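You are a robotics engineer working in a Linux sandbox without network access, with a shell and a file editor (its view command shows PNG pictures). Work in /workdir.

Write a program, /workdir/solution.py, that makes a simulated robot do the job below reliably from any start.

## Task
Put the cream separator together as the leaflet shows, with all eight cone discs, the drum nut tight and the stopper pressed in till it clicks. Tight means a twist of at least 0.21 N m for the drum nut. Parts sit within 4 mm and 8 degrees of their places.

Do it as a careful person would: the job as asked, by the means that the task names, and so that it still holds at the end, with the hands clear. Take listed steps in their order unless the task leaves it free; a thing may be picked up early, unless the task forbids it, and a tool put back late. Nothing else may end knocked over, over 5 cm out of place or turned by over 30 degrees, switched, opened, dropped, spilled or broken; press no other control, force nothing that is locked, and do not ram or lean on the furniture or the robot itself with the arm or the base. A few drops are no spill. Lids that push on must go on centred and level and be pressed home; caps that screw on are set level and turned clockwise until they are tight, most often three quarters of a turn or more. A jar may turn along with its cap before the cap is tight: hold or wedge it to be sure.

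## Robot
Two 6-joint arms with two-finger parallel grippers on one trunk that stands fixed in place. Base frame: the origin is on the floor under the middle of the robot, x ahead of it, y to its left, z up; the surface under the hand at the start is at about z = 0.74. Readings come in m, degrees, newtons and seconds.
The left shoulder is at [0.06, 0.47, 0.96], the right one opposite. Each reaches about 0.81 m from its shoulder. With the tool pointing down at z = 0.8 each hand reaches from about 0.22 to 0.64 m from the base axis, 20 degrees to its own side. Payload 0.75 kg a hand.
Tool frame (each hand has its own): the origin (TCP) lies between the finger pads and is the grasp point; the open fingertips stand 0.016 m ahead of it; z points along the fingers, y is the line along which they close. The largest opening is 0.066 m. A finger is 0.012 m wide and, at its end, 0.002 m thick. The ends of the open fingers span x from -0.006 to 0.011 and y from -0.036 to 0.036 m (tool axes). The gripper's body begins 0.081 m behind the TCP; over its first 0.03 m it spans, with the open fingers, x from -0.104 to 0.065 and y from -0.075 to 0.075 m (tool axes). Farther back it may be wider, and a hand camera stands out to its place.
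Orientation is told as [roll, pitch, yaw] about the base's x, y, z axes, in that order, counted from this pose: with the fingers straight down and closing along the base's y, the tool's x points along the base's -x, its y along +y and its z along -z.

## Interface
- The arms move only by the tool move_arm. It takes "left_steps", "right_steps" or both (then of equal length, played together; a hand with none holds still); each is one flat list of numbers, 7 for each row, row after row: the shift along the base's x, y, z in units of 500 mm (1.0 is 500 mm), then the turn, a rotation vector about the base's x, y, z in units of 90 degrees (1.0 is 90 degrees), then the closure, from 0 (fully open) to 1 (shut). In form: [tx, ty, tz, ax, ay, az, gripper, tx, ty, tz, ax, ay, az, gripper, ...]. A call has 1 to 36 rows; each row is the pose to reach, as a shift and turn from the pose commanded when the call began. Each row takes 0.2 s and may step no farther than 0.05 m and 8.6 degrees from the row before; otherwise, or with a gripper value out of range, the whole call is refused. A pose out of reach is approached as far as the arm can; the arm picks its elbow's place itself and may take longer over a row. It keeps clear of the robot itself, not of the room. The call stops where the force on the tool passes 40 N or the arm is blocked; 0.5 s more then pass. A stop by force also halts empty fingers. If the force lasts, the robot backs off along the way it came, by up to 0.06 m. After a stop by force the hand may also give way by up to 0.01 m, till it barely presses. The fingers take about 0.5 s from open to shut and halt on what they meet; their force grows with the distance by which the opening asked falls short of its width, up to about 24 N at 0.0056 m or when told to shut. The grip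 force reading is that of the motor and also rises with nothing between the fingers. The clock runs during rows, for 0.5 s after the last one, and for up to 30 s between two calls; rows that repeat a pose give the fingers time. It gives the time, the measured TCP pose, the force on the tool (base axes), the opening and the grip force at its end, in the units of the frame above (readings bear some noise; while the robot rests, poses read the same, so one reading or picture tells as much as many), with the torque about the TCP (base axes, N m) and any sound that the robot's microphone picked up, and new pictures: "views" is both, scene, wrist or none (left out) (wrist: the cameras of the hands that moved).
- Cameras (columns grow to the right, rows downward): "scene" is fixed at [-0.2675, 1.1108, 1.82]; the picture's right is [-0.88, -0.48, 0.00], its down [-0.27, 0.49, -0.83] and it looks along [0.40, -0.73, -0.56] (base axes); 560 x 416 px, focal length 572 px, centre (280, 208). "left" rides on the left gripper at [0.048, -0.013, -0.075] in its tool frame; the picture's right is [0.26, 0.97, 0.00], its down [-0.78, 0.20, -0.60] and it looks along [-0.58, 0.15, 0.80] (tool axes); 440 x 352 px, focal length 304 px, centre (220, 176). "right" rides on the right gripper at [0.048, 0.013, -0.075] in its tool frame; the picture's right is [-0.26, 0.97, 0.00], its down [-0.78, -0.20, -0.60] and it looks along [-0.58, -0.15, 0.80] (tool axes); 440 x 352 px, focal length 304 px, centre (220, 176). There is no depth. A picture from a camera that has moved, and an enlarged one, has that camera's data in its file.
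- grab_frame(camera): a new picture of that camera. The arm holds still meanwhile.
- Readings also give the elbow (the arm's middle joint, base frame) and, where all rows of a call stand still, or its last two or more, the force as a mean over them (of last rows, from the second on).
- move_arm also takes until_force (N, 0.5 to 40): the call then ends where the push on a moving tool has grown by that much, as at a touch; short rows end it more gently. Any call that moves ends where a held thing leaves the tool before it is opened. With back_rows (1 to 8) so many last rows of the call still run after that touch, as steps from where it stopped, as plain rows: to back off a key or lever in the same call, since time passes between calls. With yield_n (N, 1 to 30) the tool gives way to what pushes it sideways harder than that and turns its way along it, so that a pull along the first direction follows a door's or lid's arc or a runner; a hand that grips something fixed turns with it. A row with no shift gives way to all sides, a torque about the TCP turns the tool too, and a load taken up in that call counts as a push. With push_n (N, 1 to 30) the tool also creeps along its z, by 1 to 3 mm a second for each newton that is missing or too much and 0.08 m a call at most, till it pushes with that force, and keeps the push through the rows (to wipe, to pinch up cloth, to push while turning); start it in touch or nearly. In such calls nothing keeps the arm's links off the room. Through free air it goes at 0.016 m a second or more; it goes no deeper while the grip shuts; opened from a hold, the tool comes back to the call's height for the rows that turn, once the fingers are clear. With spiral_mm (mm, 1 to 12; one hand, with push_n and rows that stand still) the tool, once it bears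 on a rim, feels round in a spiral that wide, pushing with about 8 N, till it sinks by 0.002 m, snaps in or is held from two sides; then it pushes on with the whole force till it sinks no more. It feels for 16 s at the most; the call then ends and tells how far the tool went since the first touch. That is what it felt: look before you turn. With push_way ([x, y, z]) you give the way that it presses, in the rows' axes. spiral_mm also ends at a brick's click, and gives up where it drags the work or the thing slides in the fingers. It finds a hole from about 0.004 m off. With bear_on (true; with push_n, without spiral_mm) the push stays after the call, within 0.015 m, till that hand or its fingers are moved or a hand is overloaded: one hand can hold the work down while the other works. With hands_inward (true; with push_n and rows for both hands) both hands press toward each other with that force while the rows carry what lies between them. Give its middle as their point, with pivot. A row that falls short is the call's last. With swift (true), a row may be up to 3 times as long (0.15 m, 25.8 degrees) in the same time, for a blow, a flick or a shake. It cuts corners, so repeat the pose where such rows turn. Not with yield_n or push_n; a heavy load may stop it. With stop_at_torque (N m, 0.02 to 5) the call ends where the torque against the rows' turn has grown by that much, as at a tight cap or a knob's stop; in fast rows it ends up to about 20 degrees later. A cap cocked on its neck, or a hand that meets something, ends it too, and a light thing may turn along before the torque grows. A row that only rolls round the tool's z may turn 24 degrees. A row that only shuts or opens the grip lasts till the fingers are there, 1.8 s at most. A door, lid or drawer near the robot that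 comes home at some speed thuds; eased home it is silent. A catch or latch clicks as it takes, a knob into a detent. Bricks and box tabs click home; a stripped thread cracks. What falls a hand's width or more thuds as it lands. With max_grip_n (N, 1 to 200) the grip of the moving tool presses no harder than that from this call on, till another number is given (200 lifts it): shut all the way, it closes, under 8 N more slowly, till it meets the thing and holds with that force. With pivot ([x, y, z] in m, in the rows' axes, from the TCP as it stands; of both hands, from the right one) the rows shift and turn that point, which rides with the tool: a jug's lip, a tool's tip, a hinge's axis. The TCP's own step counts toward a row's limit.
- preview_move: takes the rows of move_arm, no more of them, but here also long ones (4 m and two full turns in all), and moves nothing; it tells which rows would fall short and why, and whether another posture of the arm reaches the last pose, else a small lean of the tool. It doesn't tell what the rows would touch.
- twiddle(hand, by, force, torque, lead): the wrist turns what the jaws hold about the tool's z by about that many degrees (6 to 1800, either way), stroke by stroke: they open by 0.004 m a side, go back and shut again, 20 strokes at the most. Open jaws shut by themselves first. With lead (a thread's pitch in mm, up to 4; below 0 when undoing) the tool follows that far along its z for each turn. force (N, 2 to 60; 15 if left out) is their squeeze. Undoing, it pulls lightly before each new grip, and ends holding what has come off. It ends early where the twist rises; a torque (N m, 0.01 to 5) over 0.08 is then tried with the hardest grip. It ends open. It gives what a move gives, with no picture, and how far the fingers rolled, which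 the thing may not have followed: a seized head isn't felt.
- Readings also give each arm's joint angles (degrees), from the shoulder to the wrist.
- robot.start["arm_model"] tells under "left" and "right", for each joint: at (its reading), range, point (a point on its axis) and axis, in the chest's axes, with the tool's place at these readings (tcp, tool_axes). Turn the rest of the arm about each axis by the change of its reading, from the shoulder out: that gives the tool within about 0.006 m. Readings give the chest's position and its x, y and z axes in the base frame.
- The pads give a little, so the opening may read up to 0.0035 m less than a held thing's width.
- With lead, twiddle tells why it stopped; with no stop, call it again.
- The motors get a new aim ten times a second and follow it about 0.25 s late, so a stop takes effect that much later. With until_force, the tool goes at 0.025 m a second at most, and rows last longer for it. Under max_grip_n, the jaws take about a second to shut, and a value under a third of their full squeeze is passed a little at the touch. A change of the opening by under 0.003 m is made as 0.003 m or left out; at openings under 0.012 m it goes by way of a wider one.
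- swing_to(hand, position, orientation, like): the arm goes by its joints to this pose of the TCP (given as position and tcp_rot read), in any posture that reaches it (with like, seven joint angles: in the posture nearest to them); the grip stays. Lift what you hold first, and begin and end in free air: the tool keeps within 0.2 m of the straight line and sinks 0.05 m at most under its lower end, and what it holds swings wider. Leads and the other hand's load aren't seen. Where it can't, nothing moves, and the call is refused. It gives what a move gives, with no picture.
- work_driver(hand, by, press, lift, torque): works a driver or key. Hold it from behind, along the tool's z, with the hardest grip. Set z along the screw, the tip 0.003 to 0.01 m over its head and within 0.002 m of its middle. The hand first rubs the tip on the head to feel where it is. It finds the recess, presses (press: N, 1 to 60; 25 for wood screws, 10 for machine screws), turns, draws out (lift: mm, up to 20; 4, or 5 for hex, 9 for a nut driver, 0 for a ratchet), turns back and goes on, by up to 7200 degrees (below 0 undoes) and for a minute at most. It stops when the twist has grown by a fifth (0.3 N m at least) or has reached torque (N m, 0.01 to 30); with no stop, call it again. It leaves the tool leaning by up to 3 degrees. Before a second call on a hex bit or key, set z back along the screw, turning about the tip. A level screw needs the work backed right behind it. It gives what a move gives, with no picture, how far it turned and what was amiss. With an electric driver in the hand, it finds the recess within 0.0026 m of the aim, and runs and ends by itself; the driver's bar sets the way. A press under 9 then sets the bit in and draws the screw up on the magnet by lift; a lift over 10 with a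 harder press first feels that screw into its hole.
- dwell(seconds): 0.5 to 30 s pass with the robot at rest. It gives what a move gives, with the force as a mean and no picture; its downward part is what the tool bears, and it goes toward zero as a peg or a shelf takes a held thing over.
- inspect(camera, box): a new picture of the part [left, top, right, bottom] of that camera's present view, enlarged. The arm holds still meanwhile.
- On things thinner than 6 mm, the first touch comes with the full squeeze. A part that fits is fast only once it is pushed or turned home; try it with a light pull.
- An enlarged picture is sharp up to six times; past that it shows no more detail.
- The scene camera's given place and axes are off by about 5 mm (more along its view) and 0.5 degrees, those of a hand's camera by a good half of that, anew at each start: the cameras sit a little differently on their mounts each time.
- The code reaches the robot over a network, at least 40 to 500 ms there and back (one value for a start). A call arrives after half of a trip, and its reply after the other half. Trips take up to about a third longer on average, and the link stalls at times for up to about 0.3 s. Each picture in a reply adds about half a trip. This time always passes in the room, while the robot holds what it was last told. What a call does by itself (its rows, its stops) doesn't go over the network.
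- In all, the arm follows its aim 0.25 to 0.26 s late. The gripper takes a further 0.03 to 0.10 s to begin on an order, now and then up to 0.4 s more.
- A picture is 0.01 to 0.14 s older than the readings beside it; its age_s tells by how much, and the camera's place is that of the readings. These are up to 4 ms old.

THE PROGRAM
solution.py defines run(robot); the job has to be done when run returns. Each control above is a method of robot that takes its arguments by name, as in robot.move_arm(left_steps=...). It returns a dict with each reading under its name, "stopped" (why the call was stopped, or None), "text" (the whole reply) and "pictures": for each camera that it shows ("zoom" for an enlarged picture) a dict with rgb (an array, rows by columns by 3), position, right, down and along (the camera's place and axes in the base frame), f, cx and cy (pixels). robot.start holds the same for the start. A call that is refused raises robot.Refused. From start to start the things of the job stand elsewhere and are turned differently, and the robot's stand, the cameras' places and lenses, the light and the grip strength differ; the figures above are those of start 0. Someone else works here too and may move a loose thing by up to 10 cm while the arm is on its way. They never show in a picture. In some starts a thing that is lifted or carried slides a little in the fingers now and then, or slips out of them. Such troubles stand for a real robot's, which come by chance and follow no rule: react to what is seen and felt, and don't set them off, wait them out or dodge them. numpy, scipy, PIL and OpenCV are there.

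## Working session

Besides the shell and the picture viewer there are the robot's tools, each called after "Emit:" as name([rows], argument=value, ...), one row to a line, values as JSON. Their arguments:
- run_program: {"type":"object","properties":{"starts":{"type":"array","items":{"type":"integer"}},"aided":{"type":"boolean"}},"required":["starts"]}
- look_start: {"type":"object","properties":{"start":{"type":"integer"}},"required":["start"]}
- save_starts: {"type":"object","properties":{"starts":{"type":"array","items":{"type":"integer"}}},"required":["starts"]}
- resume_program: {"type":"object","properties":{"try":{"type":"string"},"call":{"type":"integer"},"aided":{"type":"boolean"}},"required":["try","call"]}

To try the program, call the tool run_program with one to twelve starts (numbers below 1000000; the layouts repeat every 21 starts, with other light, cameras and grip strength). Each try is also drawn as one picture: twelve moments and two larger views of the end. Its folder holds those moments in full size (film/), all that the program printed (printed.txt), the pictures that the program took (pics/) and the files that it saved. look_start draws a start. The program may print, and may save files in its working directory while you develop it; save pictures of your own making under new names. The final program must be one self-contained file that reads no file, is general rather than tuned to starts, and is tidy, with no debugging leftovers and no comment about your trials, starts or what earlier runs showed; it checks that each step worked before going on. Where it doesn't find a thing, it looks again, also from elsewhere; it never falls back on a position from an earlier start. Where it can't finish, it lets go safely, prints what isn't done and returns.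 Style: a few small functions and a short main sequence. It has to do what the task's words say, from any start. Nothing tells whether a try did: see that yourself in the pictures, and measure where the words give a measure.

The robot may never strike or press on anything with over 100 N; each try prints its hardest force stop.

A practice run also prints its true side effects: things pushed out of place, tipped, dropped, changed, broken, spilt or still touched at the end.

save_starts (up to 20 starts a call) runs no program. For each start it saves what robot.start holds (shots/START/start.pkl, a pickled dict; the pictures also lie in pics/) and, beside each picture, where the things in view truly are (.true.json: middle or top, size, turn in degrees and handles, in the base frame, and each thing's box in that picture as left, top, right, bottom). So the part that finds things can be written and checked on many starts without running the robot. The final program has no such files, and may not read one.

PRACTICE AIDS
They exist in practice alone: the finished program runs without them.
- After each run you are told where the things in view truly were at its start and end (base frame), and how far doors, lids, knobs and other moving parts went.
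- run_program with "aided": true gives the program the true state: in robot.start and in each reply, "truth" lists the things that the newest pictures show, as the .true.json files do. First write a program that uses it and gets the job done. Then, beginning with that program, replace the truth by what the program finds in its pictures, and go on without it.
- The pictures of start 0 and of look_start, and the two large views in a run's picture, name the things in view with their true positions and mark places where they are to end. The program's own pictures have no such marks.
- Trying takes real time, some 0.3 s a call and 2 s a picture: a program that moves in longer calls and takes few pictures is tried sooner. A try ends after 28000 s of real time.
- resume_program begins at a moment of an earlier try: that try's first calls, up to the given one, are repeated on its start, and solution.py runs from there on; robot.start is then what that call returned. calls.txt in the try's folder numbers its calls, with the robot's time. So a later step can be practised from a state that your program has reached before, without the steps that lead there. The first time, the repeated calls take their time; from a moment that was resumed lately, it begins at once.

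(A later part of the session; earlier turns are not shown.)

```bash
cd /workdir; cat src/e_vision.py src/f_plan.py
```

```text
# ---------------------------------------------------------------- seeing

NEARBY = np.array([[0, 0], [1.5, 0], [-1.5, 0], [0, 1.5], [0, -1.5]])


def finger_section(gap, side, height):
    """The corners of a finger's cross-section at this height over its tip, in the tool's frame."""
    inner, outer = gap / 2, gap / 2 + 2.5 * MM + 0.425 * height
    return np.array([[x, side * y, 15.5 * MM - height] for y in (inner, outer)
                     for x in (8.4 * MM + 0.205 * height, -1.3 * MM - 0.356 * height)])


def solid(corners):
    """A convex body: its corners and the planes that bound it."""
    return corners, np.unique(ConvexHull(corners).equations.round(6), axis=0)


@functools.cache
def fingers(gap):
    return [solid(np.vstack([finger_section(gap, side, height * MM) for height in span]))
            for span in ((0, 12), (12, 50, 72), (72, 92)) for side in (1, -1)]


def blocked(points, eye, planes, margin=1.3 * MM):
    """Which points a convex body hides from the eye."""
    slope = (points - eye) @ planes[:, :3].T + 1e-12
    way = (margin - planes[:, 3] - planes[:, :3] @ eye) / slope
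    return np.where(slope < 0, way, 0).max(axis=1, initial=0) < np.where(slope > 0, way, 1).min(axis=1, initial=1)


def finger_rods(gap, side):
    near, far = np.array([8.43, side * 2.49, 15.5]), np.array([-1.26, side * 0.13, 15.5])
    up_near, up_far, across = np.array([0.205, side * 0.425, -1]), np.array([-0.356, side * 0.097, -1]), 9.69 * X
    lines = ((near + 1.5 * up_near, near + 22 * up_near), (far + 0.15 * across, far + 0.85 * across),
             (far + 2 * up_far, far + 30 * up_far))
    return [(a * MM + side * gap / 2 * Y, b * MM + side * gap / 2 * Y, 0) for a, b in lines]


def sample(image, pixels):
    pixels = pixels.astype(np.float32).reshape(len(pixels), -1, 2)
    return cv2.remap(image, pixels[..., 0], pixels[..., 1], cv2.INTER_LINEAR, borderMode=cv2.BORDER_REPLICATE)


def edge_field(image):
    """Edge direction as the doubled angle, of a length that nears 1 on clear edges."""
    dx, dy = cv2.Sobel(image, -1, 1, 0, scale=1 / 8), cv2.Sobel(image, -1, 0, 1, scale=1 / 8)
    field = np.dstack([(dx * dx - dy * dy).sum(axis=2), 2 * (dx * dy).sum(axis=2)])
    return field / (np.linalg.norm(field, axis=2, keepdims=True) + 40)


class View:
    """A hand camera's picture, with the arm's readings."""

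    def __init__(self, arm, picture):
        self.arm, self.joints, self.rgb = arm, arm.joints, picture["rgb"]
        self.focal, self.centre = picture["f"], np.array([picture["cx"], picture["cy"]]) - 0.5
        self.image = cv2.GaussianBlur(16 * np.sqrt(self.rgb.astype(np.float32)), (0, 0), 0.7)
        self.field = edge_field(self.image)
        self.fingers, self.free = fingers(round(arm.gap, 3))[:4], np.zeros(self.rgb.shape[:2], np.uint8)
        self.free[3:-3, 3:-3] = 1
        for corners, _ in self.fingers:
            hull = cv2.convexHull(self.project(corners, arm.camera_in_tool()).astype(np.int32))
            cv2.fillConvexPoly(self.free, hull, 0)
            cv2.polylines(self.free, [hull], True, 0, int(self.focal / 30))

    def camera(self):
        return self.arm.tool(self.joints) @ self.arm.camera_in_tool()

    def project(self, points, camera):
        seen = apply(inverse(camera), points)
        return self.centre + self.focal * seen[:, :2] / np.maximum(seen[:, 2:], 1e-3)

    def jacobian(self, point):
        """How a frame that rides with the camera at this point moves with the state."""
        result = self.arm.jacobian(point, self.arm.mount, self.joints)
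        lever = point - self.camera()[:3, 3]
        result[:3, self.arm.mount] += np.cross(result[3:, self.arm.mount].T, lever).T
        return result

    def faces(self, thing):
        """Whether any of a thing can be in the picture."""
        camera = self.camera()
        points = apply(inverse(camera) @ thing.pose(), thing.kind.skin[::7])
        return np.any(np.all(self.focal * np.abs(points[:, :2]) < points[:, 2:] * self.centre, axis=1))

    def shows(self, points, others):
        camera = self.camera()
        shown = np.all(np.abs(self.project(points, camera) - self.centre) < self.centre - 3, axis=1)
        in_tool = apply(inverse(self.arm.tool(self.joints)), points)
        for _, planes in self.fingers:
            shown &= ~blocked(in_tool, self.arm.camera_in_tool()[:3, 3], planes)
        for other in others:
            if other and other.kind and shown.any():
                shown[shown] = ~other.hides(points[shown], camera[:3, 3])
        return shown

    def outline(self, thing, others, edges=None):
        """The visible points of a thing's edges and their steps, in the room's frame."""
        pose = thing.pose()
        edges = (edges or thing.edges)(apply(inverse(pose), self.camera()[:3, 3]))
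        points, steps = (np.vstack(column) for column in zip(*edges))
        points, steps = apply(pose, points), steps @ pose[:3, :3].T
        shown = self.shows(points, {thing, *others})
        return points[shown], steps[shown]

    def normals(self, points, steps, camera):
        """Pixels, the edges' normals there, and the length in pixels that each point stands for."""
        pixels = self.project(points, camera)
        along = (self.project(points + 0.01 * steps, camera) - pixels) * 100
        return pixels, unit(along)[:, ::-1] * [1, -1], np.linalg.norm(along, axis=1)

    def agreement(self, pixels, normals, field=None):
        """How well the picture's edges run along these, for each point and each of its places."""
        field = sample(self.field if field is None else field, pixels)
        return field[..., 0] * (normals[:, :1] ** 2 - normals[:, 1:] ** 2) + field[..., 1] * 2 * normals.prod(1)[:, None]

    def nearest_edges(self, pixels, normals, reach):
        """Signed distance along each normal to the likeliest edge, and whether there is one."""
        offsets = np.arange(-reach - 1, reach + 1.01, 0.5)
        line = pixels[:, None] + offsets[:, None] * normals[:, None]
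        aside = 1.2 * normals[:, None, ::-1] * [1, -1]
        colours = sum(sample(self.image, line + sign * aside) for sign in (-1, 0, 1)) / 3
        slope, offsets = np.linalg.norm(colours[:, 2:] - colours[:, :-2], axis=2), offsets[2:-2]
        before, here, after = slope[:, :-2], slope[:, 1:-1], slope[:, 2:]
        merit = ((here >= after) & (here > before)) * np.minimum(here, 25) * np.exp(-1.4 * (offsets / reach) ** 2)
        best = np.arange(len(pixels)), merit.argmax(axis=1)
        between = 0.25 * (before - after)[best] / np.minimum((before - 2 * here + after)[best], -1e-6)
        return offsets[best[1]] + between.clip(-0.5, 0.5), (here[best] > 5) & (merit[best] > 0)

    def painted(self, thing, others):
        """The share of a thing's sample places that have its colour."""
        radius, height, ranges = thing.kind.paint
        points = apply(thing.pose(), circle(radius * MM, (height + 0.2) * MM, 24))
        points = points[self.shows(points, {thing, *others})]
        if not len(points):
            return 0.5
        colours = sample(self.rgb, self.project(points, self.camera())).astype(np.float32) / 255
        colours = cv2.cvtColor(colours, cv2.COLOR_RGB2HSV)[:, 0]
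        colours[:, 0] = wrap(colours[:, 0], 360)
        low, high = np.transpose(ranges)
        return np.all((colours >= low) & (colours <= high), axis=1).mean()


class Fit:
    """A thing's outline drawn onto the edges of a view, from where it is believed to be or where a guess ended.

    Its support tells how much of the outline found an edge.
    """

    def __init__(self, view, thing, others, guess=None):
        view.arm.visit(view.joints)
        self.view, self.thing, self.camera, self.start, self.origin = view, thing, view.camera(), thing.pose(), thing.place()
        self.support, self.size, self.surprise, self.change = 0.0, 0.0, 0.0, np.zeros(6)
        if guess:
            back, end = self.start @ inverse(guess.start), guess.end()
            self.points, self.steps = apply(back, guess.points), guess.steps @ back[:3, :3].T
            self.change = np.concatenate([end[:3, 3] - self.origin, turn_between(self.start, end)])
        else:
            self.points, self.steps = view.outline(thing, others)
        if len(self.points) < 16:
            return
        self.jacobian = thing.jacobian() - view.jacobian(self.origin)
        sight = self.points.mean(axis=0) - self.camera[:3, 3]
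        noise = np.diag([(0.1 * MM) ** 2 + 0.0006 ** 2 * (sight @ sight)] * 3 + [(0.3 * DEG) ** 2] * 3)
        noise[:3, :3] += np.outer(sight, sight) * 0.003 ** 2
        self.prior = self.jacobian @ thing.belief.cov @ self.jacobian.T + noise
        self.size = np.minimum(view.normals(self.points, self.steps, self.camera)[2], 4).sum()
        if not guess:
            self.slide()
        for reach in (2, 2, 2, 2) if guess else (5, 3, 3, 2, 2):
            pixels, normals, weights, slopes = self.linearised()
            gaps, found = view.nearest_edges(pixels, normals, reach)
            self.improve(slopes, gaps, weights * found / (1 + (gaps / (0.3 * reach)) ** 2) ** 2, 0.3 * reach)
        self.support = np.average(view.agreement(pixels, normals)[:, 0] * found / (1 + gaps ** 4), weights=weights)
        self.surprise = self.change @ np.linalg.solve(self.prior, self.change)

    def linearised(self):
        spin = turn(self.change[3:])
        levers = (self.points - self.origin) @ spin.T
        points = self.origin + self.change[:3] + levers
        pixels, normals, lengths = self.view.normals(points, self.steps @ spin.T, self.camera)
        seen = apply(inverse(self.camera), points)
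        slopes = np.column_stack([normals, -(normals * seen[:, :2]).sum(axis=1) / seen[:, 2]])
        slopes = self.view.focal / seen[:, 2:] * slopes @ self.camera[:3, :3].T
        return pixels, normals, np.minimum(lengths / 4, 1), np.hstack([slopes, np.cross(levers, slopes)])

    def slide(self):
        """Shifts the outline as a whole to where it agrees best with the picture."""
        pixels, normals, weights, slopes = self.linearised()
        doubt = np.sqrt(np.einsum("ij,jk,ik->i", slopes, self.prior, slopes).max())
        reach = np.clip(3 * doubt, 3, 45)
        shifts = np.array(list(itertools.product(np.linspace(-reach, reach, 2 * int(reach / 1.3) + 1), repeat=2)))
        merit = weights @ self.view.agreement(pixels[:, None] + shifts, normals)
        merit *= 1 - 0.15 * (shifts ** 2).sum(axis=1) / reach ** 2
        self.improve(slopes, normals @ shifts[merit.argmax()], weights, 1.5)

    def improve(self, slopes, gaps, weights, scatter):
        weighted, firmness = slopes.T * weights / scatter ** 2, np.linalg.inv(self.prior)
        self.posterior = np.linalg.inv(weighted @ slopes + firmness)
        self.change = self.change + self.posterior @ (weighted @ gaps - firmness @ self.change)

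    def end(self):
        return nudged(self.start, self.change[:3], self.change[3:])

    def clarity(self):
        return self.support * self.size / (self.size + 100)

    def good(self, least=0.4):
        return self.support > least and self.surprise < 40

    def accept(self):
        self.thing.belief.update(self.jacobian, self.prior, self.change, self.posterior)


SCATTER = np.random.default_rng(0).standard_normal((3000, 6)) * np.linspace(0, 1.5, 3000)[:, None] ** 0.5


def seek(view, thing, others, shift, spin, count=10):
    """The best fit of a thing in a view, among those from poses about so far off (mm and degrees)."""
    def merit(index):
        thing.base = nudged(base, changes[index, :3], changes[index, 3:])
        fit = Fit(view, thing, others)
        thing.base = nudged(thing.base, axes.T @ fit.change[:3], axes.T @ fit.change[3:])
        fit = Fit(view, thing, others)
        likeness = fit.clarity() * (0.5 + 0.5 * view.painted(thing, others))
        thing.base = base
        return likeness * (1 - 0.004 * SCATTER[index] @ SCATTER[index]), index, fit

    base, changes, camera = thing.base, SCATTER @ thing.play(shift, spin).T, view.camera()
    axes = thing.holder.tool()[:3, :3] if thing.holder else np.eye(3)
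    points, steps = (column[::2] for column in view.outline(thing, others))
    if len(points) < 8:
        return Fit(view, thing, others)
    _, normals, lengths = view.normals(points, steps, camera)
    spins = Rotation.from_rotvec(changes[:, 3:] @ axes.T).as_matrix()
    moved = thing.place() + changes[:, :3] @ axes.T + np.einsum("kij,nj->nki", spins, points - thing.place())
    pixels = view.project(moved.reshape(-1, 3), camera).reshape(len(points), -1, 2)
    scores = np.minimum(lengths, 4) @ view.agreement(pixels, normals, cv2.GaussianBlur(view.field, (0, 0), 2))
    chosen = [0]
    for index in np.argsort(-scores)[:200]:
        if len(chosen) < count and np.abs(pixels[:, chosen] - pixels[:, [index]]).mean(axis=(0, 2)).min() > 2:
            chosen.append(index)
    return max(map(merit, chosen))[2]


@functools.cache
def peaks(view, kind, foot, count=20, cell=2 * MM):
    """Upright poses in which the picture shows this kind's rims, each with its score."""
    camera = view.camera()
    size = 400
    corner = camera[:2, 3] + 0.25 * camera[:2, 2] - size * cell / 2
    score = np.zeros((size, size), np.float32)
    for radius, height in kind.profile[kind.rims]:
        plane = camera[:3, :3].T @ np.column_stack([cell * X, cell * Y, [*corner, foot + height] - camera[:3, 3]])
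        lens = np.array([[view.focal, 0, view.centre[0]], [0, view.focal, view.centre[1]], Z]) @ plane
        image, free = (cv2.warpPerspective(layer, lens, (size, size), flags=cv2.INTER_LINEAR | cv2.WARP_INVERSE_MAP)
                       for layer in (view.image, view.free))
        field = edge_field(image) * free[..., None]
        span = int(radius / cell) + 2
        dy, dx = np.mgrid[-span:span + 1, -span:span + 1]
        ring, angle = np.clip(1.2 - np.abs(np.hypot(dx, dy) - radius / cell), 0, 1), 2 * np.arctan2(dy, dx)
        for layer, wave in ((field[..., 0], np.cos(angle)), (field[..., 1], np.sin(angle))):
            score += cv2.filter2D(layer, -1, ring * wave / ring.sum() / len(kind.rims))
    rows, columns = np.nonzero((score == cv2.dilate(score, np.ones((9, 9)))) & (score > 0.15))
    best = np.argsort(-score[rows, columns])[:count]
    return [(score[rows[i], columns[i]], frame([*corner + cell * np.array([columns[i], rows[i]]), foot])) for i in best]


def grid(xs, ys, z):
    return np.array(list(itertools.product(xs, ys, [z])))


@functools.cache
def sprawls(view, name):
    """Poses in which the picture shows a part lying on its side, each with its score."""
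    thing, camera, found = Thing(name, np.eye(4), Filter()), view.camera(), []
    field, fallen = cv2.GaussianBlur(view.field * view.free[..., None], (0, 0), 1.5), thing.kind.fallen()
    shifts = grid(*[np.arange(-24, 25, 3) * MM] * 2, 0)
    spots = grid(np.arange(0.22, 0.8, 0.05), np.arange(-0.95, 0.46, 0.05), TABLE)
    spots = spots[view.shows(spots, ()) & (np.linalg.norm(spots - camera[:3, 3], axis=1) < 0.5)]
    for spot, yaw in itertools.product(spots, np.arange(0, 360, 10) * DEG):
        thing.base = frame(spot, turn(yaw * Z)) @ fallen
        points, steps = (column[::2] for column in view.outline(thing, ()))
        if len(points) > 10:
            _, normals, lengths = view.normals(points, steps, camera)
            pixels = view.project((points[:, None] + shifts).reshape(-1, 3), camera).reshape(len(points), -1, 2)
            scores = lengths @ view.agreement(pixels, normals, field) / (lengths.sum() + 50)
            found.append((scores.max(), nudged(thing.base, shifts[scores.argmax()])))
    return sorted(found, key=lambda guess: -guess[0])[:60]



# ---------------------------------------------------------------- keeping clear

def brick(*spans):
    return solid(np.array(list(itertools.product(*spans))) * MM)


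HAND = [brick((-25, 25), (-75, 75), (-100, -78)), brick((20, 65), (-30, 30), (-100, -72)),
        brick((-106, -20), (-30, 30), (-145, -95)), brick((-32, 32), (-35, 35), (-235, -95))]
PLATFORM = np.array([[x, y, 0.84] for x in (0.177, 0.15, 0.12, 0.09) for y in np.arange(-0.9, 0.9, 0.015)])


def distances(bodies, points):
    return np.array([(planes[:, :3] @ points.T + planes[:, 3:]).max(axis=0).min(initial=0.1) for _, planes in bodies])


def room(arm, joints, gap, points, load=(), own=np.zeros((0, 3))):
    """How far the fingers and their load, and how far hand and forearm are from the points and the table."""
    _, places, tool = chain(joints + arm.belief.mean[arm.zero], arm.shoulder)
    points = apply(inverse(tool), np.vstack([points, own]))
    foreign = np.arange(len(points)) < len(points) - len(own)
    sizes = np.einsum("ij,ij->i", points, points)
    tips = distances(fingers(round(gap, 3)), points[foreign & (sizes < 0.11 ** 2)])
    tips = np.concatenate([tips, distances(load, points[sizes < 0.22 ** 2])])
    floor = [apply(tool, corners)[:, 2].min() - TABLE - 4 * MM for corners, _ in HAND]
    body = np.minimum(distances(HAND, points[(sizes < 0.27 ** 2) & (points[:, 2] < -0.03)]), floor)
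    wrist, elbow = apply(inverse(tool), places[[3, 2]])
    far = points[points[:, 2] < -0.08] - wrist
    along = np.clip(far @ (elbow - wrist) / 0.3 ** 2, 0, 1)
    forearm = np.linalg.norm(far - np.outer(along, elbow - wrist), axis=1).min(initial=0.2) - 0.05
    return tips, np.append(body, forearm)


def clearance(arm, joints, gap, points, load=()):
    return min(part.min() for part in room(arm, joints, gap, points, load))


def strain(joints):
    """A cost that grows towards the joints' limits."""
    slack = np.minimum(joints - LOWEST, HIGHEST - joints)
    return np.sum((3 * DEG / (slack + 2 * DEG)) ** 2) + 0.1 * joints[3] ** 2 + 0.02 / joints[4] ** 2 if slack.min() > 0 else np.inf


def crowding(tips, body):
    """A cost that grows as the hand nears things."""
    if tips.min() < -1 * MM or body.min() < 0:
        return np.inf
    return np.sum((3 * MM / (tips + 3 * MM)) ** 2) + np.sum((14 * MM / (body + 2 * MM)) ** 2)


def detours(arm, goal, lowest):
    """Pairs of postures to pass on the way to the goal: ever higher over its ends, then scattered about those."""
    levels, chance = np.arange(lowest, 1.3, 0.04), np.random.default_rng(0)
    for level, scatter in [*zip(levels, 0 * levels), *zip(chance.choice(levels, 150), np.linspace(3, 20, 150) * DEG)]:
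        stops = [arm.raised(end, level) if arm.tool(end)[2, 3] < level else end for end in (arm.joints, goal)]
        stops += scatter * chance.standard_normal((2, 6)) * [1, 0.7, 0.7, 1, 1, 4]
        yield np.clip(stops, np.minimum(LOWEST, [arm.joints, goal]), np.maximum(HIGHEST, [arm.joints, goal]))


def route(arm, goal, points, load=()):
    """Rows to the goal that keep clear of the points; near its ends the way may be as narrow as it is there."""
    def space(joints):
        return np.append(np.concatenate(room(arm, joints, arm.gap, points, load)), arm.tool(joints)[2, 3] - TABLE)

    def shortfall(joints):
        ways = [np.linalg.norm(arm.tool(joints)[:3, 3] - end[:3, 3]) + 0.1 * np.linalg.norm(turn_between(arm.tool(joints), end))
                for end in ends]
        needed = np.min([np.minimum(gap - 3 * MM + 0.2 * way, 30 * MM) for gap, way in zip(gaps, ways)], axis=0)
        return max(((needed - space(joints)) / (np.maximum(needed, 0) + 6 * MM)).max(), 0)

    ends, gaps = [arm.tool(), arm.tool(goal)], [space(arm.joints), space(goal)]
    hang = max([0, *(-(corners @ ends[0][2, :3]).min() for corners, _ in load)])
    far = np.linalg.norm((ends[1] - ends[0])[:2, 3]) > 0.1
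    best, least = None, 0.85
    for stops in detours(arm, goal, TABLE + 0.13 + hang if far else min(end[2, 3] for end in ends)):
        stops = [arm.joints, *stops, goal]
        rows = [row for start, end in zip(stops, stops[1:]) if np.any(start != end) for row in arm.sweep(start, end)]
        if all(shortfall(row) < least for row in rows[::4] + rows):
            best, least = rows, max(map(shortfall, rows), default=0) - 0.05
        if least < 0.05:
            break
    if best is None:
        raise Trouble(f"the {arm.name} arm has no clear way")
    return best


# ---------------------------------------------------------------- choosing a hold

TILTS = np.array([-55, -48, -40, -30, -20, -10, 0, 10, 20, 30, 38, 45, 50, 55, 65, 78]) * DEG
AZIMUTHS = np.arange(0, 360, 12) * DEG


def hand_on(kind, tilt, side, azimuth, slant=0.0):
    """The tool's pose from the foot of a part that it holds; side tells which wall a pinch takes."""
    pads = frame((0, side * kind.grip[0], kind.grip[1]), turn(-side * kind.flare * X) @ pointing(0, tilt))
    return frame(rotation=turn(azimuth * Z) @ turn(-slant * Y)) @ pads @ frame(-pinch(kind))


def opening(kind):
    return min(kind.grip[3] + 16 * MM, FULL_GAP)


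def digging(pose, gap):
    """How far the fingertips would be under the table's top, beyond just touching it."""
    tips = apply(pose, np.vstack([finger_section(gap, side, 0) for side in (1, -1)]))
    return max(TABLE - 1 * MM - tips[:, 2].min(), 0)


def hold_costs(arm, kind, stance, lift, gap, points, slant=0.0):
    """The cost of each hold (tilt, side, azimuth) on a part that stands like that and is lifted off its place."""
    costs = np.full((len(TILTS), 2, len(AZIMUTHS)), np.inf)
    own = apply(stance, kind.skin[np.hypot(*kind.skin[:, :2].T) < kind.radius + MM])
    points = points[np.linalg.norm(points - stance[:3, 3], axis=1) < 0.55]
    for (i, tilt), (j, side), (k, azimuth) in itertools.product(
            enumerate(TILTS), enumerate((1, -1) if kind.grip[0] else (1,)), enumerate(AZIMUTHS)):
        pose = stance @ hand_on(kind, tilt, side, azimuth, slant)
        if within_limits(solve(pose, arm.shoulder) + [0, 0, 8 * DEG, 0, 0, 0]) and digging(pose, gap) < kind.grip[2]:
            low, high = arm.joints_for(pose), arm.joints_for(nudged(pose, lift * Z))
            tip_unseen = kind.height > 5 * kind.radius and tilt > 15 * DEG
            leaning = (1.6 if kind.tall else 0.4) * (tilt + slant) ** 2 + 3 * (tilt > 60 * DEG)
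            cost = max(strain(low), strain(high)) + leaning + 0.02 * low[5] ** 2 + tip_unseen + digging(pose, gap) / MM
            if cost < np.inf:
                costs[i, j, k] = cost + crowding(*room(arm, low, gap, points, own=own))
    return costs


def best_hold(taking, putting, turned=None, pipe=None):
    """The least cost of taking and putting, with its tilt, side and both azimuths.

    The hand keeps away from a pipe that points that way, and turns by as much as the part is to be turned.
    """
    if pipe is not None:
        taking = np.where(np.abs(wrap(AZIMUTHS + np.array([[90], [-90]]) * DEG - pipe)) < 30 * DEG, np.inf, taking)
    total = taking[..., :, None] + putting[..., None, :]
    if turned is not None:
        total = np.where(np.abs(wrap(AZIMUTHS - AZIMUTHS[:, None] - turned)) > AZIMUTHS[1] * 0.51, np.inf, total)
    i, j, take, put = np.unravel_index(total.argmin(), total.shape)
    return total.min(), TILTS[i], (1, -1)[j], AZIMUTHS[take], AZIMUTHS[put]
```

```bash
cd /workdir; cat src/g_bench.py src/h_plan.py
```

```text
# ---------------------------------------------------------------- the bench

SURVEY = {"right": [(70, 0.24, -15), (44, 0.24, -15), (18, 0.24, -15), (-8, 0.24, -15), (-34, 0.24, -15),
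                    (-28, 0.5, 0), (-6, 0.5, 0), (16, 0.5, 0), (38, 0.5, 0), (60, 0.5, 0),
                    (45, 0.57, 30, 150), (20, 0.57, 30, 150), (-5, 0.57, 30, 150)],
          "left": [(-15, 0.24, -15), (-42, 0.24, -15), (-70, 0.24, -15), (-70, 0.5, 0), (-50, 0.5, 0), (-30, 0.5, 0),
                   (-10, 0.5, 0), (-25, 0.55, 30, -150), (-50, 0.55, 30, -150)]}
BOARD = 12 * MM
PARKED = {"right": (-30, 0.25, 0), "left": (20, 0.25, 0)}
LOOSE = ["bowl", "skim milk spout", "cream spout", "float chamber", "drum base", "drum hood", "sealing ring",
         "disc carrier", "necked disc", *["cone disc"] * 8, "float", "stopper", "drum nut"]


def posture(arm, waist, radius, tilt, roll=0):
    """Joint readings with the tool well over the table, at a radius from the shoulder."""
    position = arm.shoulder + radius * heading(waist * DEG) + 0.07 * Z
    return solve(frame(position, pointing(waist * DEG, tilt * DEG)), arm.shoulder) + [0, 0, 0, 0, 0, roll * DEG]


class Bench:
    """The two arms and what they know of the table."""

    def __init__(self, robot):
        self.belief = Filter()
        self.right, self.left = self.arms = [Arm(robot, name, self.belief) for name in ("right", "left")]
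        self.things, self.stack = [], []

    def named(self, name):
        return [thing for thing in self.things if thing.name == name and thing not in self.stack]

    def points(self, without=None):
        """All that the arms keep clear of; the tower is given a wide berth."""
        skins = [thing.skin() for thing in self.things if thing is not without and not thing.holder]
        return np.vstack([PLATFORM, *skins, *(apply(part.pose(), part.kind.berth) for part in self.stack)])

    def go(self, arm, goal):
        """Takes an arm to these joint readings, with the other one out of its way."""
        other = self.left if arm is self.right else self.right
        parked = posture(other, *PARKED[other.name])
        for mover, joints in ((other, parked), (arm, goal)):
            if mover is arm or np.abs(mover.joints - joints).max() > 15 * DEG:
                load = [solid(apply(thing.local(), thing.kind.skin[::3])) for thing in self.things
                        if thing.holder is mover]
                if not any(mover.play(route(mover, joints, self.points(), load)) for _ in range(3)):
                    raise Trouble(f"the {mover.name} arm does not reach")

    def park(self):
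        """Opens the hands and takes them away from the work."""
        for arm in self.arms:
            with contextlib.suppress(Trouble):
                arm.grip(FULL_GAP)
                self.go(arm, posture(arm, *PARKED[arm.name]))

    def picture(self, arm):
        arm.stay(views="wrist")
        return View(arm, arm.reply["pictures"][arm.name])

    def measure(self, view, thing, least=0.4):
        """Fits a thing in a view and learns from the fit if it is a good one."""
        fit = Fit(view, thing, self.things)
        if fit.good(least):
            fit.accept()
        return fit

    def look(self, arm, thing, shift, spin):
        """Takes a picture, brings all in it up to date, and tells whether a thing is there.

        It may have moved by shift (mm) and spin (degrees), and is sought further off before it is given up.
        """
        view = self.picture(arm)
        for other in self.things:
            if other is not thing and other.kind.rims and not other.holder and view.faces(other):
                fit = self.measure(view, other, 0.5)
                other.missed = fit.support < 0.12 if fit.size > 250 and other.kind.paint else other.missed
        shift, spin, thing.missed = np.array(shift), np.array(spin), False
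        thing.doubt(0.3 * shift, 0.3 * spin)
        fit, factor = seek(view, thing, self.things, shift, spin), 1
        if not fit.good(0.5):
            further = seek(view, thing, self.things, 3.5 * shift, 3.5 * spin)
            fit, factor = (further, 3.5) if further.clarity() > 1.2 * fit.clarity() else (fit, 1)
        thing.doubt(0.4 * factor * shift, 0.4 * factor * spin)
        fit = Fit(view, thing, self.things, guess=fit)
        if fit.good(0.3):
            fit.accept()
        return fit.good(0.3)

    def calibrate(self, arm, views):
        """Finds how the camera sits on the hand from where it shows the fingers."""
        still = np.median([view.rgb for view in views], axis=0).astype(np.uint8)
        view = View(arm, dict(arm.reply["pictures"][arm.name], rgb=still))
        view.fingers = []
        for side in (1, -1, 1, -1):
            finger = Thing("finger", np.eye(4), self.belief)
            finger.holder, finger.rods = arm, finger_rods(arm.gap, side)
            self.measure(view, finger)

    def tour(self, arm, aside=0):
        views, points = [], self.points()
        for waist, *rest in SURVEY[arm.name]:
            joints = posture(arm, waist - aside * arm.side, *rest)
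            if clearance(arm, joints, FULL_GAP, points) < 22 * MM:
                continue
            self.go(arm, joints)
            views.append(self.picture(arm))
        return views

    def survey(self):
        """Finds all parts; for one that is not in the pictures it goes round again, a little to the side."""
        views = []
        for arm in self.arms:
            views += self.tour(arm)
            self.calibrate(arm, [view for view in views if view.arm is arm])
        for name in ["housing"] + LOOSE:
            thing = Thing(name, np.eye(4), self.belief)
            if not self.find(thing, views):
                views += [view for arm in self.arms for view in self.tour(arm, 10)]
                if not self.find(thing, views):
                    raise Trouble(f"the {name} was not found")
        self.stack = self.named("housing")

    def viewpoints(self, arm, point, distance):
        """Clear postures that show a point from about so far, each unlike the ones before it."""
        points, options = self.points(), []
        for tilt, azimuth, factor in itertools.product(TILTS[2:-2], AZIMUTHS[::2], (0.8, 1, 1.3, 1.7)):
            rotation = pointing(azimuth, tilt)
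            sight = rotation @ unit(np.array([-0.4, -0.08 * arm.side, 0.9]))
            pose = frame(point - factor * distance * sight - rotation @ arm.lens[:3, 3], rotation)
            joints = solve(pose, arm.shoulder) - arm.belief.mean[arm.zero]
            cost = abs(factor - 1) + 3 * (sight[2] + 0.85) ** 2 + 0.3 * np.abs(joints - arm.joints).sum()
            options.append((cost + strain(joints), sight, joints))
        sights = []
        for cost, sight, joints in sorted(options, key=lambda option: option[0]):
            if cost < np.inf and all(sight @ other < np.cos(22 * DEG) for other in sights):
                if clearance(arm, joints, FULL_GAP, points) > 22 * MM:
                    sights.append(sight)
                    yield joints

    def nearest_arm(self, point):
        return min(self.arms, key=lambda arm: np.linalg.norm(point - arm.shoulder))

    def inspect(self, thing, shift=(2.5, 2.5, 4), spin=(6, 6, 3)):
        """Looks at a thing from nearby, and tells whether it is about where it should be."""
        arm = self.nearest_arm(thing.place())
        for joints in itertools.islice(self.viewpoints(arm, thing.middle(), 0.2), 3):
            self.go(arm, joints)
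            if self.look(arm, thing, shift, spin):
                return True
        return False

    def search(self, thing):
        """Looks for a thing that is not where it was: round about first, then all over the table."""
        point, views = np.append(thing.place()[:2], TABLE), []
        near = self.nearest_arm(point)
        for joints in itertools.islice(self.viewpoints(near, point, 0.3), 4):
            self.go(near, joints)
            views.append(self.picture(near))
        for arm, aside in ((None, 0), *itertools.product(self.arms, (0, 10))):
            views += self.tour(arm, aside) if arm else []
            if self.find(thing, views, tumbled=True):
                lean = thing.lean()
                if self.inspect(thing, (3, 3, 3), (2, 2, 3)) and abs(thing.lean() - lean) < 9 * DEG:
                    return
        raise Trouble(f"the {thing.name} was not found")

    def guesses(self, thing, views, level, count=8):
        """Distinct free poses in which the views may show a thing, the likeliest first; with no level it is lying."""
        found, chosen, kind = [], [], thing.kind
        taken = [(other.place()[:2], other.kind.radius) for other in self.things if other.kind.paint]
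        for view in views:
            for score, pose in sprawls(view, thing.name) if level is None else peaks(view, kind, TABLE + level):
                thing.base = pose
                if (all(np.hypot(*(thing.middle()[:2] - at)) > radius + kind.radius - 10 * MM for at, radius in taken)
                        and view.shows(apply(pose, circle(*kind.profile[kind.rims[0]], 12)), self.things).any()):
                    found.append((score * (0.3 + view.painted(thing, ())), pose, view))
        for _, pose, view in sorted(found, key=lambda guess: -guess[0]):
            if len(chosen) < count and all(strides(pose, other, 15 * MM, 15 * DEG) > 1 for other, _ in chosen):
                chosen.append((pose, view))
        return chosen

    def stand_under(self, thing):
        """The stand that a thing is on, by its level: a known one or a new one."""
        if not thing.kind.stand or abs(thing.level() - thing.kind.rest) > 4 * MM or thing.lean() > 45 * DEG:
            return None
        stand = Thing(thing.kind.stand, frame([*thing.place()[:2], TABLE]), Filter())
        return next((other for other in self.named(stand.name) if np.linalg.norm(other.place() - stand.place()) < 0.02), stand)

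    def likeness(self, thing, pose, view, views, askew):
        """How well all views bear out that a thing has the pose in which one of them seems to show it, and that pose.

        If it may lie askew, its lean is taken from that view.
        """
        thing.suppose(pose, (4, 4, 0.5 + 3 * askew), (0.2 + 4 * askew, 0.2 + 4 * askew, 5))
        if askew:
            thing.base = pose = seek(view, thing, self.things, (4, 4, 4), (15, 15, 3)).end()
        others = [*self.things, self.stand_under(thing)]
        fits = [Fit(other, thing, others) for other in views if other.faces(thing)]
        support = sum(fit.support * fit.size for fit in fits) / (sum(fit.size for fit in fits) + 30)
        return support * (0.5 + 0.5 * view.painted(thing, self.things)) - 0.1 * askew, pose

    def find(self, thing, views, tumbled=False):
        """Searches the views for a thing, which may have tumbled, and adds it to what is known if it is there."""
        self.things = [other for other in self.things if other is not thing]
        thing.suppose(np.eye(4), (0, 0, 0))
        thing.rods = []
        levels = {thing.kind.rest, 0, BOARD, None if thing.kind.tall else 0} if tumbled else {thing.kind.rest}
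        rated = [(*self.likeness(thing, pose, view, views, askew), view, askew)
                 for level in levels for pose, view in self.guesses(thing, views, level) for askew in {False, tumbled}]
        likeness, pose, first, askew = max(rated, key=lambda guess: guess[0], default=(0, None, None, None))
        if likeness < 0.3:
            return False
        thing.suppose(pose, (20, 20, 0.5 + 5 * askew), (0.2 + 6 * askew, 0.2 + 6 * askew, 5))
        thing.stand = self.stand_under(thing)
        new = [thing] + [thing.stand] * (thing.stand not in [None, *self.things])
        self.things += new
        views = [view for view in views if view.faces(thing) and view is not first]
        self.measure(first, thing)
        self.measure_all(views, thing)
        for stand in new[1:]:
            stand.belief, stand.slots = self.belief, self.belief.add(np.zeros(6))
            stand.suppose(frame([*thing.place()[:2], TABLE]), (1.5, 1.5, 0.5))
        for part in new:
            if part.kind.rods:
                self.orient(part, [first, *views])
        return True

    def measure_all(self, views, thing):
        """Learns from several views of a thing, the clearest first."""
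        clarity = {view: Fit(view, thing, self.things).clarity() for view in views}
        while clarity:
            fit = Fit(max(clarity, key=clarity.get), thing, self.things)
            clarity[fit.view] = fit.clarity()
            if clarity[fit.view] == max(clarity.values()) and clarity.pop(fit.view) > 0.15 and fit.good():
                fit.accept()

    def orient(self, thing, views):
        """Finds how a thing with straight edges or a pipe is turned."""
        def merit(yaw):
            thing.base, total = stance @ frame(rotation=turn(yaw * Z)), 0
            for view in views:
                points, steps = view.outline(thing, (), functools.partial(rod_edges, thing.kind.rods))
                if len(points):
                    pixels, normals, lengths = view.normals(points, steps, view.camera())
                    total += lengths @ (view.agreement(pixels[:, None] + NEARBY, normals).max(axis=1) - 0.3)
            return total

        stance, thing.rods = thing.stance(), thing.kind.rods
        thing.suppose(stance, (0, 0, 0))
        yaw = max(np.arange(0, 360, 3) * DEG, key=merit)
        thing.suppose(stance @ frame(rotation=turn(yaw * Z)), (1, 1, 0.3), (0.2, 0.2, 3))
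        self.measure_all(views, thing)


# ---------------------------------------------------------------- planning a move

@dataclass
class Place:
    """Where a part is to go: onto the axis of another. Heights are those of the part's foot over the table."""
    anchor: Thing
    seat: float
    top: float = 0          # of what it has to clear on the way there
    entry: float = 0        # where the close fit begins
    release: float = 0      # where it is let go, if the fingers do not follow it to its seat
    yaw: float = None       # of its pipe
    twist: float = 0        # by how much the hand has to turn it there
    slant: float = 0        # by how much it is tipped to go in with one edge first
    fasten: object = None   # what makes it fast

    def at(self, level):
        pose = self.anchor.pose()
        return pose[:3, 3] + pose[:3, 2] * (TABLE + level - pose[2, 3])

    def aside(self, thing):
        return np.linalg.norm(thing.place() - self.at(thing.level()))

    def has(self, thing):
        """Whether a thing is at this place, if not yet in it."""
        return self.aside(thing) < 15 * MM and self.seat - 5 * MM < thing.level() < max(self.top, self.seat) + 15 * MM

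    def seats(self, thing):
        turned = 0 if self.yaw is None else abs(wrap(thing.yaw() - self.yaw))
        return self.aside(thing) < 3.5 * MM and abs(thing.highest() - self.seat) < 4.5 * MM and turned < 5 * DEG


@dataclass
class Hold:
    """How an arm takes a part to a place."""
    cost: float
    tilt: float
    side: int
    taking: float
    putting: float
    arm: Arm
    place: Place


HOVER, GAP = 22 * MM, 14 * MM
RELAY, EASY, HARD = 2, 5, 7


def headroom(kind):
    """How far over its grip the hand has its fingertips well clear of a part."""
    return kind.height - kind.grip[1] + kind.grip[2] + HOVER


def mark(point):
    return Thing("mark", frame([*point[:2], TABLE]), Filter())


def place_on(stand, kind):
    top = stand.kind.height
    return Place(stand, kind.rest, top, top - 16 * MM * (stand.name == "peg"), (top - 12 * MM) * (stand.name == "block"))


def taking_costs(bench, thing, stance=None):
    """For each arm, the costs of the holds on a thing where it is."""
    stance, points = thing.stance() if stance is None else stance, bench.points(without=thing)
    return {arm: hold_costs(arm, thing.kind, stance, headroom(thing.kind), opening(thing.kind), points)
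            for arm in bench.arms}


def putting_costs(bench, thing, place):
    """For each arm, the costs of the holds on a thing at a place."""
    kind, low, points = thing.kind, place.release or place.seat, bench.points(without=thing)
    lift, gap = max(place.top + HOVER - low, headroom(kind)), min(kind.grip[3] + 8 * MM, FULL_GAP)
    costs = {arm: hold_costs(arm, kind, frame(place.at(low)), lift, gap, points, place.slant) for arm in bench.arms}
    return {arm: np.max([np.roll(cost, shift, axis=2) for shift in range(round(place.twist / AZIMUTHS[1]) + 1)], axis=0)
            for arm, cost in costs.items()}


def cheapest(holds):
    return min(holds, key=lambda hold: hold.cost, default=Hold(np.inf, *[None] * 6))


def either_arm(taking, putting, place, pipe=None, turned=None):
    turned = turned if pipe is None else place.yaw - pipe
    return cheapest(Hold(*best_hold(taking[arm], putting[arm], turned, pipe), arm, place) for arm in taking)


def resting_places(bench, thing, count=4):
    """Free places to put a thing down, within the best reach of the arms."""
    def awkward(point):
        reach = [np.hypot(*(point - arm.shoulder)[:2]) for arm in bench.arms]
        return max(reach) if thing.place()[1] > bench.stack[0].place()[1] else abs(reach[0] - 0.42)

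    if thing.kind.stand:
        taken = [other.stand for other in bench.things if other is not thing]
        stands = [stand for stand in bench.named(thing.kind.stand) if stand not in taken]
        return [place_on(stand, thing.kind) for stand in sorted(stands, key=lambda stand: awkward(stand.place()))[:count]]
    points, spots = bench.points(without=thing)[::3, :2], []
    width = np.hypot(*thing.kind.skin[:, :2].T).max()
    free = [(np.linalg.norm(points - spot[:2], axis=1).min() - width, spot)
            for spot in grid(np.arange(0.28, 0.57, 0.02), np.arange(-0.75, 0.35, 0.02), TABLE)]
    for _, spot in sorted(((awkward(spot) - 2 * min(gap, 0.09), spot) for gap, spot in free if gap > 0.04),
                          key=lambda option: option[0]):
        if len(spots) < count and all(np.linalg.norm(spot - other) > 0.05 for other in spots):
            spots.append(spot)
    return [Place(mark(spot), 0) for spot in spots]


def relay(bench, later, thing, place):
    """The best hold for putting a thing down where it can be taken on to its place when the bench is as it is later."""
    pipe, holds = None if place.yaw is None else thing.yaw(), []
    taking, putting = taking_costs(bench, thing), putting_costs(later, thing, place)
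    for stop in resting_places(bench, thing):
        resting, retaking = putting_costs(bench, thing, stop), taking_costs(later, thing, frame(stop.at(stop.seat)))
        for stop.yaw in [None] if pipe is None else AZIMUTHS:
            holds.append(either_arm(taking, resting, dataclasses.replace(stop), pipe))
            holds[-1].cost += RELAY + either_arm(retaking, putting, place, stop.yaw).cost
    return cheapest(holds)


def plan(bench, thing, place):
    """The best hold for taking a thing to its place or, if there is no easy one, to a place on the way there."""
    pipe, turned = None if place.yaw is None else thing.yaw(), 0 if place.has(thing) else None
    direct = either_arm(taking_costs(bench, thing), putting_costs(bench, thing, place), place, pipe, turned)
    return direct if direct.cost < RELAY + 0.5 else cheapest([direct, relay(bench, bench, thing, place)])


def longest_stroke(bench, thing, place):
    """The hold with which an arm can turn a thing in its place furthest clockwise, and that angle."""
    strokes = []
    for arm, costs in putting_costs(bench, thing, dataclasses.replace(place, twist=0)).items():
        for (i, tilt), (k, azimuth) in itertools.product(enumerate(TILTS), enumerate(AZIMUTHS)):
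            worst = np.maximum.accumulate(costs[i, 0, (k - np.arange(18)) % len(AZIMUTHS)])[3:]
            total = worst + 3 * abs(tilt) + 6 / AZIMUTHS[3:18]
            strokes.append((Hold(total.min(), tilt, 1, azimuth, azimuth, arm, place), AZIMUTHS[3 + total.argmin()]))
    return min(strokes, key=lambda stroke: stroke[0].cost)


def free_pushes(points, thing, radius):
    """Where a rod begins, the direction and the length of each push for which the table has room."""
    def room_along(start, way):
        return min(np.linalg.norm(points - (start + part * way)[:2], axis=1).min() for part in (0.25, 0.5, 0.75, 1))

    for direction, length in itertools.product(map(heading, AZIMUTHS[::2]), np.array([25, 50, 80, 120]) * MM):
        centre, way = thing.place(), length * direction
        start = centre - (radius + GAP) * direction
        if ((centre + way)[0] < max(centre[0], 0.68) and room_along(centre, way) > thing.kind.radius + 3 * MM
                and min(room_along(start, way), room_along(start, 0 * way)) > 10 * MM):
            yield start, direction, length


def plan_push(bench, later, thing, rod):
    """The best hold on the stopper for pushing a thing, and the way of that push.

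    It goes towards a place where the thing can be taken later or, failing that, to where there is more room round it.
    """
    def onward(goal):
        cost = min(costs.min() for costs in taking_costs(later, thing, frame(goal)).values())
        return cost if cost < HARD else 30 - 100 * min(np.linalg.norm(points - goal[:2], axis=1).min(), 0.08)

    widening, rise = np.diff(thing.kind.profile, axis=0).T
    radius, level = thing.kind.profile[np.argmax(rise * (widening == 0))]
    points, taking, best = bench.points(without=thing)[:, :2], taking_costs(bench, rod), (cheapest([]), None)
    rated = [(onward(thing.place() + length * direction) + 30 * length, start, direction, length)
             for start, direction, length in free_pushes(points, thing, radius)]
    for (cost, start, direction, length), slant in itertools.product(sorted(rated, key=lambda push: push[0]), (0, 12 * DEG, 24 * DEG)):
        if cost + 3 * slant < best[0].cost - 1:
            back, way = slant * (thing.kind.height - level) * direction, (min(length, 60 * MM) + GAP - 6 * MM) * direction
            places = [Place(mark(point), level + 4 * MM, thing.kind.height, slant=slant) for point in (start - back, start + way)]
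            first, last = (putting_costs(bench, rod, place) for place in places)
            swing = np.abs(np.cos(AZIMUTHS - bearing(direction)))
            hold = either_arm(taking, {arm: np.maximum(first[arm], last[arm]) + swing for arm in first}, places[0])
            hold.cost += cost + 3 * slant
            best = min(best, (hold, way + back), key=lambda option: option[0].cost)
    return best
```

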